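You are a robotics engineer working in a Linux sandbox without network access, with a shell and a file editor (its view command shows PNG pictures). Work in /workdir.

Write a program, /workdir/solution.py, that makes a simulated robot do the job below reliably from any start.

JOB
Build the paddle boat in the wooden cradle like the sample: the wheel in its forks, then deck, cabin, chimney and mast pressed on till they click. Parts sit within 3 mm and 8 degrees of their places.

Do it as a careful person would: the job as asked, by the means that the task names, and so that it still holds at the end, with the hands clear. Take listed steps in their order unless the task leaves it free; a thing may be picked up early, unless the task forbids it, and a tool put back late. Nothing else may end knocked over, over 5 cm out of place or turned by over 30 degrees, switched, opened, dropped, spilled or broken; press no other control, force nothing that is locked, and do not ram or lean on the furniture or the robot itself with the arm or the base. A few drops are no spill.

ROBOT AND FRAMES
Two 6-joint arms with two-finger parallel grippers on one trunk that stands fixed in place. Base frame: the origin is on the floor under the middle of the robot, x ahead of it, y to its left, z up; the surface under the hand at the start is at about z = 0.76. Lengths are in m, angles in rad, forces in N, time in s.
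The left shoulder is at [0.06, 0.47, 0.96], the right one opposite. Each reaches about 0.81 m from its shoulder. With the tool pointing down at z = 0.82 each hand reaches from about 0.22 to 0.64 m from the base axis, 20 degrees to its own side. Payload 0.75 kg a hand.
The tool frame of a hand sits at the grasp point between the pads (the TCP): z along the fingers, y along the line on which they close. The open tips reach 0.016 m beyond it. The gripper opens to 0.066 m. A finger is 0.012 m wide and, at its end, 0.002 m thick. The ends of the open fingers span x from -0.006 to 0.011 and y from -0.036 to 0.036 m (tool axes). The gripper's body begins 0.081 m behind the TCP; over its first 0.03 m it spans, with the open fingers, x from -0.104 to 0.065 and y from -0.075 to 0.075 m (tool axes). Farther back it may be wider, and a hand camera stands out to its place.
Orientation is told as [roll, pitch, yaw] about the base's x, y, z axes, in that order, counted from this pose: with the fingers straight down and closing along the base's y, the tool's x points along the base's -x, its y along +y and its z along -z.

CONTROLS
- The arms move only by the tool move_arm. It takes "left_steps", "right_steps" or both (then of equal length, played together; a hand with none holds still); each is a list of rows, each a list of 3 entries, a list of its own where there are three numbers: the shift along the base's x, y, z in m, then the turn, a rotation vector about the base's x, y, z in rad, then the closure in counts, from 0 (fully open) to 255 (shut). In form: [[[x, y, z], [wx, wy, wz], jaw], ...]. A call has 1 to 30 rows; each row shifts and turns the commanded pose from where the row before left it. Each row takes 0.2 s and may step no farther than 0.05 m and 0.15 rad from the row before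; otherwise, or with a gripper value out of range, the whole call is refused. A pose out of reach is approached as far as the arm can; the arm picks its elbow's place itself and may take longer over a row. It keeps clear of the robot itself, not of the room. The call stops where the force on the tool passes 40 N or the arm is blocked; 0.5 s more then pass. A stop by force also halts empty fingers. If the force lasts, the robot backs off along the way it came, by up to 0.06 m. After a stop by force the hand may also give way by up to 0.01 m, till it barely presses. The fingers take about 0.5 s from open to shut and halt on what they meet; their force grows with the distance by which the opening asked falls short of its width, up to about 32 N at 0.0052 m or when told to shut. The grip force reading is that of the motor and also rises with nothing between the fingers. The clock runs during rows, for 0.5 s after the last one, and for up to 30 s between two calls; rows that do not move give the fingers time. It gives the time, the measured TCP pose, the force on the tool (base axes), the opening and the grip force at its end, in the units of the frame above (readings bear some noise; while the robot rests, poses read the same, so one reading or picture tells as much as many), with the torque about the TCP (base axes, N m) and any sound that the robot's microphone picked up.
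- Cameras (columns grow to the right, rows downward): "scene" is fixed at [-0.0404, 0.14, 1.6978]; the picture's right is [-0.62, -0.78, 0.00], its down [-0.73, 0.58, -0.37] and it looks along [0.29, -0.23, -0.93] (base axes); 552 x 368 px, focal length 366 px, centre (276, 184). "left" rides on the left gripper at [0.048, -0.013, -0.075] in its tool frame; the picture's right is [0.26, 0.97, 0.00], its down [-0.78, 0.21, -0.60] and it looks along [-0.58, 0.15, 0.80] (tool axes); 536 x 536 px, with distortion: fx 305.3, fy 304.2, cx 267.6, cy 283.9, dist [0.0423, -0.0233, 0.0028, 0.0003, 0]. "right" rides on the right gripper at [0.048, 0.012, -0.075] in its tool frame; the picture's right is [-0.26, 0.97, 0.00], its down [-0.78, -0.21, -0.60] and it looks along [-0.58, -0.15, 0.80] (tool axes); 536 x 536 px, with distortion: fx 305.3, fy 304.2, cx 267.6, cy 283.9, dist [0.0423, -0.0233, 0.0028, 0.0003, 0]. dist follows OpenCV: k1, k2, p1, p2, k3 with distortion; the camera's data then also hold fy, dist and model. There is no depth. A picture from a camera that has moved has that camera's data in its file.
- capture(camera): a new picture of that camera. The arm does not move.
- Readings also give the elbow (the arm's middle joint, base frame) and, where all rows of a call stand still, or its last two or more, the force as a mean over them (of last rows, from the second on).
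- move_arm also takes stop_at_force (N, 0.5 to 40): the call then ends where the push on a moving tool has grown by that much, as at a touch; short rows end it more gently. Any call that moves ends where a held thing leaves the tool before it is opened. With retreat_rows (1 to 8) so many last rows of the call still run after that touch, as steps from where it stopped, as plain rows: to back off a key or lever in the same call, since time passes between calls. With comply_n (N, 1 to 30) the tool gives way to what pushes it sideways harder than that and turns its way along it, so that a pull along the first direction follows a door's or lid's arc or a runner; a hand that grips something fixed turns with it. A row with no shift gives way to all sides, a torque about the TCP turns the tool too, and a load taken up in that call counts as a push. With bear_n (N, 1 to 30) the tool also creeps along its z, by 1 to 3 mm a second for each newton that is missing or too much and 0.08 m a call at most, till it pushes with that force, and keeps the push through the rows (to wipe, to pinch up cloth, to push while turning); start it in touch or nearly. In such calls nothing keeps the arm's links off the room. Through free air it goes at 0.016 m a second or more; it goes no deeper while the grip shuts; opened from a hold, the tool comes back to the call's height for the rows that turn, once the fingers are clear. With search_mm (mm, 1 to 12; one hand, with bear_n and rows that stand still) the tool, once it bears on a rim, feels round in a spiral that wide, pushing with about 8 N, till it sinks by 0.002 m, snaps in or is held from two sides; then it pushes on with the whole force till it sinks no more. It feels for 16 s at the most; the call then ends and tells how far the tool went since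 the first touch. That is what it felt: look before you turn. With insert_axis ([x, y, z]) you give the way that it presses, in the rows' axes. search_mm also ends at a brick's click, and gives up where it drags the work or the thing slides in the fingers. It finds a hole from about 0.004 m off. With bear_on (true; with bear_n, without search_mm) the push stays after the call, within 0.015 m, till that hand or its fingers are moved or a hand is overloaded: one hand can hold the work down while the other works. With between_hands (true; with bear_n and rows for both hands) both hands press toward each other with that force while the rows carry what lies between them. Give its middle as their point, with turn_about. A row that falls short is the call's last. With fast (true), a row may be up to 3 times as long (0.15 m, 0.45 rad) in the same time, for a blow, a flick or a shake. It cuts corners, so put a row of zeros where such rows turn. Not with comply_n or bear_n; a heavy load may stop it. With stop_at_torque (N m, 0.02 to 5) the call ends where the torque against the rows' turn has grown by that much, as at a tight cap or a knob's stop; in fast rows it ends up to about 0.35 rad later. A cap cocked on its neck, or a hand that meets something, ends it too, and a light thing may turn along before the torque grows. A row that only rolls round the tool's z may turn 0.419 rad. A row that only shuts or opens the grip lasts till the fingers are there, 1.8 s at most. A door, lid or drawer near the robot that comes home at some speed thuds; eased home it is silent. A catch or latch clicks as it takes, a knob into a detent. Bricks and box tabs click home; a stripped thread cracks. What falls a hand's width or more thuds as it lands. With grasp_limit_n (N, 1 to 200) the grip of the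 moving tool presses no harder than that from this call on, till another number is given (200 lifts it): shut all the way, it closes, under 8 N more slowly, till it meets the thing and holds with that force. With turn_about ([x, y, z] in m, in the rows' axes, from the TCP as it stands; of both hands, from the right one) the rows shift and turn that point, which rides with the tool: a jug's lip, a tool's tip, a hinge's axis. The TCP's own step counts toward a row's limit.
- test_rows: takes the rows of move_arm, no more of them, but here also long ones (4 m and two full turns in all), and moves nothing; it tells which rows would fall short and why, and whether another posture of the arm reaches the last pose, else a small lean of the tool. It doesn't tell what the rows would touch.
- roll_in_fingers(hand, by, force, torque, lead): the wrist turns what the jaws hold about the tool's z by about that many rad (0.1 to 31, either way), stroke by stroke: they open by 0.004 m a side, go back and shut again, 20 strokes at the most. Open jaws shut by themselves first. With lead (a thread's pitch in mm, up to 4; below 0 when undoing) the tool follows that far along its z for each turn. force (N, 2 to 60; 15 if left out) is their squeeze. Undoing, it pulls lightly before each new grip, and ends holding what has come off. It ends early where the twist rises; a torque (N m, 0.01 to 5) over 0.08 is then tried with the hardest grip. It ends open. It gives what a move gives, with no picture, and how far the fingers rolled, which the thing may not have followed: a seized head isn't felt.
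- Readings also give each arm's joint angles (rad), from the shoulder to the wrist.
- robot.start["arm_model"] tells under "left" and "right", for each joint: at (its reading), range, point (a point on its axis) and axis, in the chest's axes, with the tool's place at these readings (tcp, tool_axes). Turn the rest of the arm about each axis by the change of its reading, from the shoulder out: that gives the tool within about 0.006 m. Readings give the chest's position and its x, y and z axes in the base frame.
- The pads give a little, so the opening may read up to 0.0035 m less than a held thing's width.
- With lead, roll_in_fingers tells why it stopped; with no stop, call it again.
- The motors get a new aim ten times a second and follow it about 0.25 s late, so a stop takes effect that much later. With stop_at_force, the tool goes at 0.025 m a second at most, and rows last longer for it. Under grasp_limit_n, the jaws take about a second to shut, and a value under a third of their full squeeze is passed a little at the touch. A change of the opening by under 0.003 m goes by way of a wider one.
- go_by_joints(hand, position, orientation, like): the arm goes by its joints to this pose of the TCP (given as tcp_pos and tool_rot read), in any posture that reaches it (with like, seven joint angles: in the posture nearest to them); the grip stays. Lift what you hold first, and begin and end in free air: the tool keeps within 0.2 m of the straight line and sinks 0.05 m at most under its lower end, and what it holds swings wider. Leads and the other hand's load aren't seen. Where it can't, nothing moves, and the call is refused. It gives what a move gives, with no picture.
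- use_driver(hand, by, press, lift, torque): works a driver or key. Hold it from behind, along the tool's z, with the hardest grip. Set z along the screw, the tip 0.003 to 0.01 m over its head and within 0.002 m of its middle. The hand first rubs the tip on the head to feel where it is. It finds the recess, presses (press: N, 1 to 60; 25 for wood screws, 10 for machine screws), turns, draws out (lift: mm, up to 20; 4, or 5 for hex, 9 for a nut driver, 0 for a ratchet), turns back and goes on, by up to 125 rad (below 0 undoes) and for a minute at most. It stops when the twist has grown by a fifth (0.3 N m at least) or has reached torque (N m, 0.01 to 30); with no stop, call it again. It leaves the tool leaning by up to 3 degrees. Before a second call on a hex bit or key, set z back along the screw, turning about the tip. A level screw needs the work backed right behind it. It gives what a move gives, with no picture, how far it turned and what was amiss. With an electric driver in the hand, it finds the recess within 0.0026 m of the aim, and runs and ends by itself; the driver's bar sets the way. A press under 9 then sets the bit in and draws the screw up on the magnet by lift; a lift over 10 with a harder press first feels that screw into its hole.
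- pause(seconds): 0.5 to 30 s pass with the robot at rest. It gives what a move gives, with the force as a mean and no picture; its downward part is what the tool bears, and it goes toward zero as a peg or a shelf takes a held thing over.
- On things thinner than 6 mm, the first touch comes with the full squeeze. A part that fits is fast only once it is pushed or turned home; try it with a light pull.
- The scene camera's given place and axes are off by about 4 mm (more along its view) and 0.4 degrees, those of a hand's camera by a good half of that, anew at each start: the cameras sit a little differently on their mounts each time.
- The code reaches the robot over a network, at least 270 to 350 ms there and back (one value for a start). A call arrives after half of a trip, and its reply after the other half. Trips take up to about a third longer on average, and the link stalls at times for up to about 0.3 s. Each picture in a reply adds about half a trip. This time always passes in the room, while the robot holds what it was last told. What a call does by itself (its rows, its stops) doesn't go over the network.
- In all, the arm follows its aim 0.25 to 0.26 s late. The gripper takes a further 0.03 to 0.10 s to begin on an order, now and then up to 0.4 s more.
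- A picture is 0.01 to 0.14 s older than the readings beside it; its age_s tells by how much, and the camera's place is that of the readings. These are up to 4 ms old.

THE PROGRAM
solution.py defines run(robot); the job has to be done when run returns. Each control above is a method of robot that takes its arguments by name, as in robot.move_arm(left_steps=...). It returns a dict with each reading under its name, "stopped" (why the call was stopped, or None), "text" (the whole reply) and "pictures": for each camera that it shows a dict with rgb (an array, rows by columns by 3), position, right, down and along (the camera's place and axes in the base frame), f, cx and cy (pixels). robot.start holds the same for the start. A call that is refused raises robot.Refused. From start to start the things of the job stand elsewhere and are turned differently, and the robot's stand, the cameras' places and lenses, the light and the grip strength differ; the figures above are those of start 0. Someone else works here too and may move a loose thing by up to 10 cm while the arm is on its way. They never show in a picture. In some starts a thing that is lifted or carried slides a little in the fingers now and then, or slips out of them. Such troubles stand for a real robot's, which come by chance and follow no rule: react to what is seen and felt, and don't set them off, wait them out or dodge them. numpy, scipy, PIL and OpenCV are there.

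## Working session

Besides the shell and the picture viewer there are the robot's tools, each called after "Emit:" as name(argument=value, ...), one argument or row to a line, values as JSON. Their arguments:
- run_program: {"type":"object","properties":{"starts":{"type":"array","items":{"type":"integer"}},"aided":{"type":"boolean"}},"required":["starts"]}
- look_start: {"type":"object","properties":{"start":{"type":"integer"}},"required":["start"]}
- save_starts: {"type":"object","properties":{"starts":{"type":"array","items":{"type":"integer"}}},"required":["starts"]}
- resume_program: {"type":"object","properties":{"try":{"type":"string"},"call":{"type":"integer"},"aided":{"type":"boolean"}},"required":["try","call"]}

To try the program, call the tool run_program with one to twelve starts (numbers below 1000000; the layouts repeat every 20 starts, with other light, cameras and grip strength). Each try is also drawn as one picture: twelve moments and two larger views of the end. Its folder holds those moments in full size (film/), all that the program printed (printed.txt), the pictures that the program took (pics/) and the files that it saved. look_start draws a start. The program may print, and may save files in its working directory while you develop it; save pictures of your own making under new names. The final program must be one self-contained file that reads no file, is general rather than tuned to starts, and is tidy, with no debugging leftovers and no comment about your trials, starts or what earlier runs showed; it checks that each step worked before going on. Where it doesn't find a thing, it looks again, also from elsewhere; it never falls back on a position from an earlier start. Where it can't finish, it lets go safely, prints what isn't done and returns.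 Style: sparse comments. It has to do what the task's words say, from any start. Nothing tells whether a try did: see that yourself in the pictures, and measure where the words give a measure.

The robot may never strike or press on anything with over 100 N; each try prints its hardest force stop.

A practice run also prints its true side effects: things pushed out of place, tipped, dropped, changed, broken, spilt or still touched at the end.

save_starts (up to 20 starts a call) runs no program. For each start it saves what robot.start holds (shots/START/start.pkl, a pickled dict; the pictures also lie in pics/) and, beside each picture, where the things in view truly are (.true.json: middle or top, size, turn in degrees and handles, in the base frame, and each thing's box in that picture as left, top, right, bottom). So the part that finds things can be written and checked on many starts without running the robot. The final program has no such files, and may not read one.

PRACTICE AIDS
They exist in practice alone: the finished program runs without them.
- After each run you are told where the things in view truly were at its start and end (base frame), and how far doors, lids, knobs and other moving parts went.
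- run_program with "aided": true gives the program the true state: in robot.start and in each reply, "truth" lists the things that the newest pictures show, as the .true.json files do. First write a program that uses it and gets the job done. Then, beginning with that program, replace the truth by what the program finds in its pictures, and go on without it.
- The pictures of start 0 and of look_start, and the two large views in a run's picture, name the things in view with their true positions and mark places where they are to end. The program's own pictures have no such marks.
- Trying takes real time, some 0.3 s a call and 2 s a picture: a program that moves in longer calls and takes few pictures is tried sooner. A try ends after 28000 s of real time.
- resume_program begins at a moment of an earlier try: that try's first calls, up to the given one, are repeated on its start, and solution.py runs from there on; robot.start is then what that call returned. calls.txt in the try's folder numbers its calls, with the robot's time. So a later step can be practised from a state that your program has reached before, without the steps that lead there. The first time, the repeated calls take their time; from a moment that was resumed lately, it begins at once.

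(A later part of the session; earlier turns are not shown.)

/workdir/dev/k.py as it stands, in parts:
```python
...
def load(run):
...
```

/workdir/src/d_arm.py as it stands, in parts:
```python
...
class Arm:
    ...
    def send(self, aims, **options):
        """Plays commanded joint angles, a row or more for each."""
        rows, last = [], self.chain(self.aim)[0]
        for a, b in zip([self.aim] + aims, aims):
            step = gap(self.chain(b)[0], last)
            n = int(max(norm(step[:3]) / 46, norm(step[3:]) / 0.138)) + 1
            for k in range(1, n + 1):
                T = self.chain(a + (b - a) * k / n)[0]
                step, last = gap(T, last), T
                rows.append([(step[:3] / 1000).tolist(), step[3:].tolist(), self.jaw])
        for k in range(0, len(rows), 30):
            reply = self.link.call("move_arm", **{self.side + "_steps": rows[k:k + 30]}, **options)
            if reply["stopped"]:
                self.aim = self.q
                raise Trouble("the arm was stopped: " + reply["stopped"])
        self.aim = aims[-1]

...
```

```bash
cd /workdir; cat dev/mk.sh dev/log.py dev/k.py dev/sh.py dev/rp.py dev/resume.py; ls runs; cat /tmp/x6.py; cat dev/m3.py
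```

```text
cd /workdir; cat src/*.py dev/log.py > solution.py; python -c "import solution"


# ---- dev logging
import pickle as _pickle, time as _time, traceback as _tb
np.set_printoptions(precision=2, suppress=True, linewidth=200)
LOG = []
NOTES = []
def note(kind, **k):
    NOTES.append(dict(kind=kind, at=len(LOG), **k))
class Recorder:
    def __init__(self, robot):
        self._r, self.start, self.Refused = robot, robot.start, robot.Refused
    def __getattr__(self, name):
        def f(**k):
            try:
                r = getattr(self._r, name)(**k)
            except self.Refused as e:
                LOG.append((name, k, str(e))); raise
            LOG.append((name, k, {**r, 'pictures': {c: {a: b for a, b in p.items() if a != 'rgb'} for c, p in (r.get('pictures') or {}).items()}}))
            return r
        return f
_send = Arm.send
def _logged_send(self, aims, **o):
    q0, a0 = self.q, self.aim
    out = _send(self, aims, **o)
    note('send', side=self.side, q0=q0, aim0=a0, aims=aims, q=self.q, held=self.held and self.held.name, options=o)
    return out
Arm.send = _logged_send
_run = run
def run(robot):
    t = _time.time()
    try:
        _run(Recorder(robot))
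    except BaseException:
        _tb.print_exc(file=__import__('sys').stdout)
    finally:
        if type(robot).__name__ != 'Replay':
            _pickle.dump(dict(start=robot.start, log=LOG, notes=NOTES), open('log.pkl', 'wb'))
        print('calls', len(LOG), 'pictures', sum(l[0] == 'capture' for l in LOG), 'real', round(_time.time() - t), 'cpu', round(_time.process_time()))
import glob,os,pickle,json,sys,time
for _f in sorted(glob.glob('/workdir/src/*.py')):
    exec(compile(open(_f).read(),_f,'exec'))
sys.path.insert(0,'/workdir/dev')
from zoom import tile
np.set_printoptions(precision=1,suppress=True,linewidth=200)
def draw(view,items,size=None,s=3,pad=15,box=None,others=(),text=None):
    lines=[Fit.outline(view,shape,T,list(others)+[o for o in items if o[0] is not shape]).match(2.5) for shape,T in items]
    return draw_lines(view,lines,size,s,pad,box,text)
def draw_lines(view,lines,size=None,s=3,pad=15,box=None,text=None):
    uv=np.concatenate([l.uv for l in lines]+[np.zeros((0,2))])
    if not len(uv): uv=np.array([[100.,100],[400,300]])
    lo=np.maximum(uv.min(0)-pad,0).astype(int); hi=np.minimum(uv.max(0)+pad,[view.width,view.height]).astype(int)
    if box is not None: lo,hi=np.array(box[:2]),np.array(box[2:])
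    if size: s=size/max(hi-lo)
    im=cv2.resize(np.ascontiguousarray(view.raw[lo[1]:hi[1],lo[0]:hi[0]]),None,fx=s,fy=s,interpolation=cv2.INTER_CUBIC)
    for line in lines:
      for u,r,w,o in zip(line.uv,line.rim,line.weight,line.offset):
        q=(u-lo+.5)*s-.5; good=w>0.1 and abs(o)<1.2
        col=((0,255,255) if r else (255,255,255)) if good else ((255,0,255) if r else (0,0,0))
        cv2.circle(im,(int(q[0]*4),int(q[1]*4)),4 if s>1.5 else 2,col,-1,cv2.LINE_AA,2)
    if text: cv2.putText(im,text,(3,12),0,0.42,(0,0,0),3); cv2.putText(im,text,(3,12),0,0.42,(255,255,0),1)
    return im
def save(ims,cols,name='/workdir/pics/z.png'): cv2.imwrite(name,tile(ims,cols)[...,::-1])
def start(n): return pickle.load(open(f'/workdir/shots/{n}/start.pkl','rb'))
def truth(n):
    T={}
    for c in('scene','left','right'):
        for t in json.load(open(f'/workdir/shots/{n}/pics/000_{c}.true.json'))['things']: T[t['name'].split()[-1]]=t
    return T
def load(run):
    d=(glob.glob(f'/workdir/runs/{run}')+glob.glob(f'/workdir/runs/{run}*'))[0]; L=pickle.load(open(d+'/log.pkl','rb')); L['dir']=d
    files=[f for f in sorted(glob.glob(d+'/pics/*.png'),key=lambda f:int(os.path.basename(f).split('_')[0])) if not os.path.basename(f).startswith('000')]
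    caps=[(k['camera'],r) for n,k,r in L['log'] if n=='capture']
    assert len(files)==len(caps),(len(files),len(caps))
    for f,(c,r) in zip(files,caps):
        assert c in f
        r['pictures'][c]['rgb']=np.ascontiguousarray(cv2.imread(f)[...,::-1])
    return L
def shots(L):
    """(index, camera, picture, reading) of each capture"""
    out=[]; r=L['start']
    for i,(n,k,rep) in enumerate(L['log']):
        if n=='capture': out.append((i,k['camera'],rep['pictures'][k['camera']],r))
        elif not isinstance(rep,str): r=rep
    return out
class Still:
    def __init__(s,L): s.start=L['start']
def residuals(W,thing=None):
    for st in W.stays:
        if thing is not None and st is not thing.stay: continue
        for arm,q,seen,w in st.sights:
            C=arm.hand(q)@arm.mount; r=gap(C@seen,st.pose); A=both_ways(C)
            print('  ',arm.side[0],np.round(r[:3],2),np.round(r[3:]/DEG,2),'chi2 %.1f'%(r@A@w@A.T@r))
np.set_printoptions(precision=2)
LOG=[]
if os.path.exists('/workdir/pics/z.png'): os.remove('/workdir/pics/z.png')
from k import *
L=load(sys.argv[1]); S=shots(L); size=int(sys.argv[2]); cols=int(sys.argv[3])
idx=eval('list('+sys.argv[4]+')') if len(sys.argv)>4 else range(len(S))
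ims=[]
for j in idx:
    i,c,p,r=S[j]; im=np.ascontiguousarray(p['rgb'][...,:3]); s=size/max(im.shape[:2]); im=cv2.resize(im,None,fx=s,fy=s,interpolation=cv2.INTER_AREA)
    cv2.putText(im,f'{j}/{i} {c}',(3,12),0,0.42,(0,0,0),3); cv2.putText(im,f'{j}/{i} {c}',(3,12),0,0.42,(255,255,0),1); ims.append(im)
save(ims,cols)
"""python rp.py RUN [pictures to draw] [size] [cols]: replays a log through the present sources"""
import k; from k import *
class End(BaseException): pass
class Replay:
    class Refused(Exception): pass
    def __init__(s,L): s.start=L['start']; s.log=L['log']; s.i=0; s.n=-1
    def __getattr__(s,name):
        def f(**kw):
            if name=='capture':
                # skip ahead to the next picture
                while s.i<len(s.log) and s.log[s.i][0]!='capture': s.link.reading=s.log[s.i][2]; s.i+=1
                if s.i>=len(s.log) or s.log[s.i][1]!=kw: raise End(f'log ends or differs at {s.i}')
                s.n+=1
            elif s.i>=len(s.log): raise End('log ends')
            elif s.log[s.i][0]=='capture': return {**s.link.reading,'text':'','stopped':None}
            r=s.log[s.i][2]; s.i+=1
            if isinstance(r,str): raise s.Refused(r)
            if name=='capture': r['pictures'][kw['camera']]['n']=s.n
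            return r
        return f
FITS=[]
_vi=View.__init__
def vi(s,p): _vi(s,p); s.n=p.get('n',-1)
View.__init__=vi
_fi=Fit.__init__
def fi(s,views,shape,T,firm,reaches=(8,5,3,2),others=()):
    _fi(s,views,shape,T,firm,reaches,others); s.start=T; s.shape=shape; s.views=[copy.copy(v) for v in views]; s.others=others; s.caller=sys._getframe(1).f_code.co_name; FITS.append(s)
Fit.__init__=fi
def replay(run,quiet=False):
    L=load(run); r=Replay(L); job=Job(r); r.link=job.link; job.L=L
    try: job.work() if hasattr(job,'work') else job.build()
    except (End,Exception) as e: print('END',repr(e),'picture',r.n)
    return job
def name_of(job,shape):
    return next((t.name for t in job.world.things if t.shape is shape),'boat')
def show(job,pics,size=330,cols=4,full=False,callers=None):
    ims=[]
    for n in pics:
        last={}
        for f in FITS:
            for v in f.views:
                if v.n==n and f.caller!='fit_mount' and (callers is None or f.caller in callers):
                    key=name_of(job,f.shape)
                    if key not in last or f.caller!=last[key][0].caller or f.share>=last[key][0].share: last[key]=(f,v)
        if not last:
            p=shots(job.L)[n][2]; ims.append(draw(View(p),[],size=size,box=(0,0,536,368 if 'dist' not in p else 536),text=str(n))); continue
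        v=list(last.values())[-1][1]
        lines=[Fit.outline(w,f.shape,f.pose,f.others).match(2.5) for f,w in last.values()]
        ims.append(draw_lines(v,lines,size,text=f'{n} '+' '.join(f'{k_[:3]} {f.share:.2f}/{f.count}' for k_,(f,_) in last.items()),box=(0,0,536,536) if full else None))
    save(ims,cols)
if __name__=='__main__':
    job=replay(sys.argv[1])
    if len(sys.argv)>2: show(job,eval('list('+sys.argv[2]+')'),*[int(a) for a in sys.argv[3:]])


# ---- dev: resume with state
import glob as _glob, os as _os, pickle as _pk
class Handoff(BaseException): pass
class Hybrid:
    def __init__(self, robot, run, n, stop):
        d = '/workdir/runs/' + run; L = _pk.load(open(d + '/log.pkl', 'rb'))
        self._files = [f for f in sorted(_glob.glob(d + '/pics/*.png'), key=lambda f: int(_os.path.basename(f).split('_')[0])) if not _os.path.basename(f).startswith('000')]
        self._r, self.start, self.Refused, self._log, self._i, self._stop = robot, L['start'], robot.Refused, L['log'][:n], 0, stop
    def __getattr__(self, name):
        def f(**k):
            if self._i >= len(self._log):
                if self._stop:
                    self._stop = False; raise Handoff()
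                return getattr(self._r, name)(**k)
            n, kk, r = self._log[self._i]; self._i += 1
            assert n == name, (self._i, n, name)
            if isinstance(r, str): raise self.Refused(r)
            if name == 'capture': r['pictures'][k['camera']]['rgb'] = np.ascontiguousarray(cv2.imread(self._files.pop(0))[..., ::-1])
            return r
        return f
def resumed(robot, run, n, stop=True):
    import io, contextlib
    job = Job(Recorder(Hybrid(robot, run, n, stop)))
    try:
        with contextlib.redirect_stdout(io.StringIO()) if stop else contextlib.nullcontext():
            job.work() if hasattr(job, 'work') else job.build()
    except Handoff:
        pass
    return job
def heard(r): return [l for l in r['text'].split('\n') if not l.startswith(('left', 'right', 'chest', 't:', 'stop', 'truth'))]
002_start1
003_start0
004_start2
005_start2
006_start2
008_start0
008_start3
008_start9
009_start8
010_start8
011_start8
012_start8
013_start8
014_start8
def run(robot):
    link = Link(robot); arm = Arm(link, 'left'); rng = np.random.default_rng(1)
    q0 = arm.solve(pose(attitude(-0.6), (350, 100, 930)))
    arm.follow(arm.eased(arm.q, q0, 30)); out = []
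    for rep in range(9):
        for A, rows in itertools.product((0.006, 0.012, 0.025, 0.05), (1, 2, 4)):
            goal = q0 + rng.uniform(-0.005, 0.005, 6); way = np.array([1, 1, 1, 1, 1, 1]) * rng.choice([-1, 1]); way[1:3] = 1
            start = goal - way * A + arm.sag(goal) - way * PLAY; end = goal + arm.sag(goal) + way * PLAY
            mid = start + 2 * way * PLAY * 0.8
            arm.send([start, start, mid] + [mid + (end - mid) * (k + 1) / rows for k in range(rows)] + [end])
            q1 = arm.q
            out.append((A, rows, way, goal, q1))
    import pickle; pickle.dump(out, open('x6.pkl', 'wb'))
from k import *
L=load(sys.argv[1]); link=Link(Still(L)); A={s:Arm(link,s) for s in('left','right')}
for n in L['notes']:
    if n['kind']!='send': continue
    a=A[n['side']]; aims=np.array(n['aims']); 
    if np.abs(n['q']-n['q0']).max()>0.07 or len(aims)>9: continue
    d=aims[-1]-aims[max(len(aims)-4,0)]; way=np.sign(np.where(np.abs(d)>0.002,d,0))
    f=lambda x:' '.join(f'{1000*v:4.0f}' for v in x)
    print(n['at'],n['side'][0],len(aims),'moved',f(n['q']-n['q0']),'| aim last',f(d),'| over',f(np.where(way!=0,way*(n['q']+a.sag(n['q'])+PLAY*way-aims[-1]),np.nan)).replace(' nan','   .'))
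```

View /workdir/start0/pics/000_scene.png

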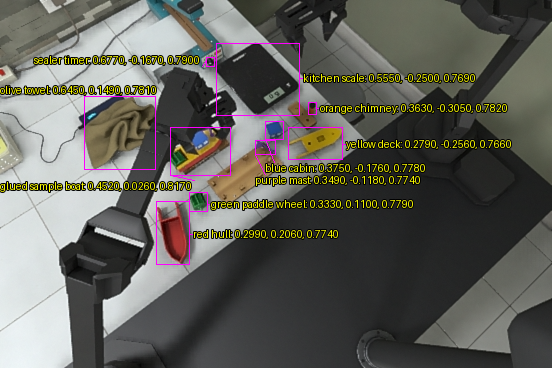

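```bash
cd /workdir/dev; cat > /tmp/a.py <<'E'
from k import *
for run in ('009','010','011','012','013'):
    try: L=pickle.load(open(glob.glob(f'/workdir/runs/{run}*')[0]+'/log.pkl','rb'))
    except Exception as e: print(run,e); continue
    for i,(n,k,r) in enumerate(L['log']):
        if not isinstance(r,str) and r.get('heard'): print(run,i,n,repr(r['heard']), r['stopped'])
print(L['log'][-1][2].keys())
print([r for n,k,r in L['log'] if n=='move_arm'][-1]['text'])
print([r for n,k,r in L['log'] if n=='capture'][-1]['text'])
print([r for n,k,r in L['log'] if n=='capture'][-1].keys())
E
PYTHONPATH=. python /tmp/a.py; cat ../runs/012*/printed.txt | tail -30; ls ../runs/012*
```

```text
[0, 45, 200]
Traceback (most recent call last):
  File "solution.py", line 2020, in run
    W.travel(left, H, 66); v = left.view()
    ~~~~~~~~^^^^^^^^^^^^^
  File "solution.py", line 1449, in travel
    raise Trouble("there is no free way for the hand")
<run_path>.Trouble: there is no free way for the hand
calls.txt
film
film.png
printed.txt
solution.pyTraceback (most recent call last):
  File "/tmp/a.py", line 1, in <module>
    from k import *
  File "/workdir/dev/k.py", line 3, in <module>
    exec(compile(open(_f).read(),_f,'exec'))
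    ~~~~^^^^^^^^^^^^^^^^^^^^^^^^^^^^^^^^^^^^
  File "/workdir/src/a_geom.py", line 6, in <module>
    import cv2
ModuleNotFoundError: No module named 'cv2'
```

```bash
cd /workdir/dev; cp /tmp/a.py a_.py; python a_.py; echo $PYTHONPATH
```

```text
010 118 move_arm 'snap' None
010 120 move_arm 'pop' None
011 [Errno 2] No such file or directory: '/workdir/runs/011_start8/log.pkl'
012 [Errno 2] No such file or directory: '/workdir/runs/012_start8/log.pkl'
013 [Errno 2] No such file or directory: '/workdir/runs/013_start8/log.pkl'
dict_keys(['stopped', 'text', 'taken', 'pictures'])
t: 287.9
left_tcp_pos: [0.3003, 0.395, 1.0077]
left_tool_rot: [-0.009, -0.014, -0.477]
left_force: [1.4, -0.4, -0.2]
left_ft_torque: [0.01, 0.02, -0.02]
left_gripper_width: 0.066
left_gripper_force: 0.1
left_joint angles: [0.295, -0.346, 0.0, 2.101, 0.01, 1.375, -0.185]
left_elbow: [0.0172, 0.4828, 1.2612]
right_tcp_pos: [0.3313, 0.016, 0.8649]
right_tool_rot: [-0.002, 0.091, 1.653]
right_force: [1.1, 0.6, -6.2]
right_ft_torque: [0.29, -0.11, 0.03]
right_gripper_width: 0.0639
right_gripper_force: 0.2
right_joint angles: [1.08, 0.908, 0.0, 0.775, -0.052, 1.532, -0.571]
right_elbow: [0.1897, -0.2291, 1.0964]
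right joints allow a turn about the tool's z of: [3.491, -2.443]
chest position: [0.0, 0.0002, 0.96]
chest axes: [[1.0, 0.0, 0.0], [0.0, 1.0, 0.0], [0.0, 0.0, 1.0]]
taken
dict_keys(['stopped', 'text', 'taken', 'pictures'])
```

```bash
cd /workdir/dev; cat > a_.py <<'E'
from k import *
L=pickle.load(open(glob.glob(f'/workdir/runs/010*')[0]+'/log.pkl','rb'))
for i in range(112,124):
    n,k,r=L['log'][i]
    if n=='move_arm': print(i,r['t'],r.get('heard'),r['right_tcp_pos'],r['right_force'],r['right_gripper_width'],len(k.get('right_steps',[])),[l for l in r['text'].split('\n') if 'hear' in l or 'mean' in l])
print(L['log'][118][2].keys())
print(L['log'][-1][2]['taken'])
E
python a_.py; cat ../runs/013*/printed.txt | tail -30; cat ../runs/011*/printed.txt | tail -30
```

```text
112 262.5 None [0.3306, 0.0132, 0.8323] [-8.4, -16.7, -0.3] 0.053 4 []
114 265.3 None [0.3333, 0.0179, 0.832] [5.3, 9.0, 1.7] 0.053 6 []
115 267.3 None [0.3323, 0.0172, 0.8313] [-1.4, -0.5, -2.1] 0.053 6 []
116 269.4 None [0.3337, 0.0173, 0.8341] [2.1, 3.2, 0.6] 0.053 6 []
118 272.3 snap [0.3317, 0.0138, 0.8115] [-10.6, -20.1, 5.4] 0.053 7 ['heard: snap']
119 273.7 None [0.3317, 0.0137, 0.8115] [-4.4, -9.3, 1.3] 0.053 3 ['left_mean force: [2.64, -0.85, -0.13]', 'right_mean force: [-4.93, -9.82, 1.88]']
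120 275.1 pop [0.3317, 0.0136, 0.8114] [2.6, 4.9, 6.3] 0.053 3 ['left_mean force: [2.06, -0.57, -0.47]', 'right_mean force: [1.52, 2.47, 5.67]', 'heard: pop']
121 276.6 None [0.3317, 0.0135, 0.8114] [-5.6, -10.7, 8.6] 0.053 3 ['left_mean force: [2.25, -0.42, -0.42]', 'right_mean force: [-3.77, -7.92, 8.02]']
122 278.0 None [0.3317, 0.0133, 0.8113] [-7.4, -11.3, 11.1] 0.053 3 ['left_mean force: [2.05, -0.67, -0.47]', 'right_mean force: [-5.36, -10.95, 10.91]']
123 279.4 None [0.3317, 0.0133, 0.8112] [2.5, 4.6, 16.6] 0.053 3 ['left_mean force: [2.07, -0.6, -0.38]', 'right_mean force: [2.69, 4.52, 16.03]']
dict_keys(['stopped', 'text', 't', 'left_tcp_pos', 'left_tool_rot', 'left_force', 'left_ft_torque', 'left_gripper_width', 'left_gripper_force', 'left_joint angles', 'left_elbow', 'right_tcp_pos', 'right_tool_rot', 'right_force', 'right_ft_torque', 'right_gripper_width', 'right_gripper_force', 'right_joint angles', 'right_elbow', "right joints allow a turn about the tool's z of", 'chest position', 'chest axes', 'heard', 'pictures'])

[0, 45, 230]
0 [0.332, 0.0141, 0.8114] [0.47, 1.08, 16.96] 0.053 [] [(0.797, 0)]
1 [0.332, 0.0142, 0.8114] [0.04, -0.76, 18.44] 0.053 [] [(0.797, 0)]
2 [0.3321, 0.0143, 0.8113] [-0.92, -2.65, 20.05] 0.053 [] [(0.797, 0)]
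3 [0.3322, 0.0142, 0.8112] [-1.71, -4.01, 23.01] 0.053 [] [(0.797, 0)]
4 [0.3322, 0.0142, 0.8111] [-2.2, -3.43, 24.75] 0.053 [] [(0.797, 0)]
5 [0.3323, 0.0143, 0.8111] [-3.32, -6.39, 27.43] 0.053 [] [(0.797, 0)]
6 [0.3323, 0.0143, 0.811] [-4.62, -8.81, 29.28] 0.053 [] [(0.797, 0)]
7 [0.3324, 0.0144, 0.811] [-6.21, -11.17, 32.23] 0.053 [] [(0.797, 0)]
8 [0.3323, 0.0144, 0.8109] [-4.62, -9.43, 34.68] 0.053 [] [(0.797, 0)]
9 [0.3324, 0.0144, 0.8109] [-5.91, -11.52, 37.28] 0.053 [] [(0.797, 0)]
10 [0.3319, 0.0145, 0.8111] None 0.053 ['heard: pop'] [(0.798, 0)]
[0.3309, 0.0137, 0.8115] [-5.1, -12.2, 11.7] 0.053
0 [0.3309, 0.0136, 0.8115] [0.4, 0.7, 16.2] [0.11, 0.19, 15.55] 0.053 None []
1 [0.331, 0.0137, 0.8114] [-0.4, 0.9, 18.4] [0.17, 0.82, 18.0] 0.053 None []
2 [0.3312, 0.0137, 0.8114] [-0.5, -0.5, 21.6] [-0.16, -0.66, 20.76] 0.053 None []
3 [0.3314, 0.0138, 0.8113] [-1.0, -3.4, 23.0] [-1.03, -2.74, 22.38] 0.053 None []
4 [0.3318, 0.0137, 0.8114] [-2.6, -5.1, 25.9] [-2.86, -5.35, 24.75] 0.053 None []
5 [0.3321, 0.0138, 0.8112] [1.1, 1.7, 30.0] [1.46, 2.1, 29.8] 0.053 None []
6 [0.3322, 0.0138, 0.8112] [-1.4, -1.4, 31.7] [-0.79, -1.52, 31.14] 0.053 None []
7 [0.3322, 0.0139, 0.8111] [-1.8, -3.9, 34.9] [-2.13, -3.53, 34.24] 0.053 None []
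8 [0.3322, 0.0139, 0.8111] [-3.8, -6.2, 36.1] [-3.38, -5.88, 35.87] 0.053 None []
9 [0.3317, 0.014, 0.8111] [5.1, 11.4, 5.9] [-4.48, -8.84, 38.29] 0.053 stopped in row 4 (right hand): the force on the tool passed its limit at 44 N (the readings are from after the stop); the commanded pose is now the measured one ['heard: pop', 'stops so far: 1, the hardest at 44 N', 'stopped in row 4 (right hand): the force on the tool passed its limit at 44 N (the readings are from after the stop); the commanded pose is now the measured one']
```

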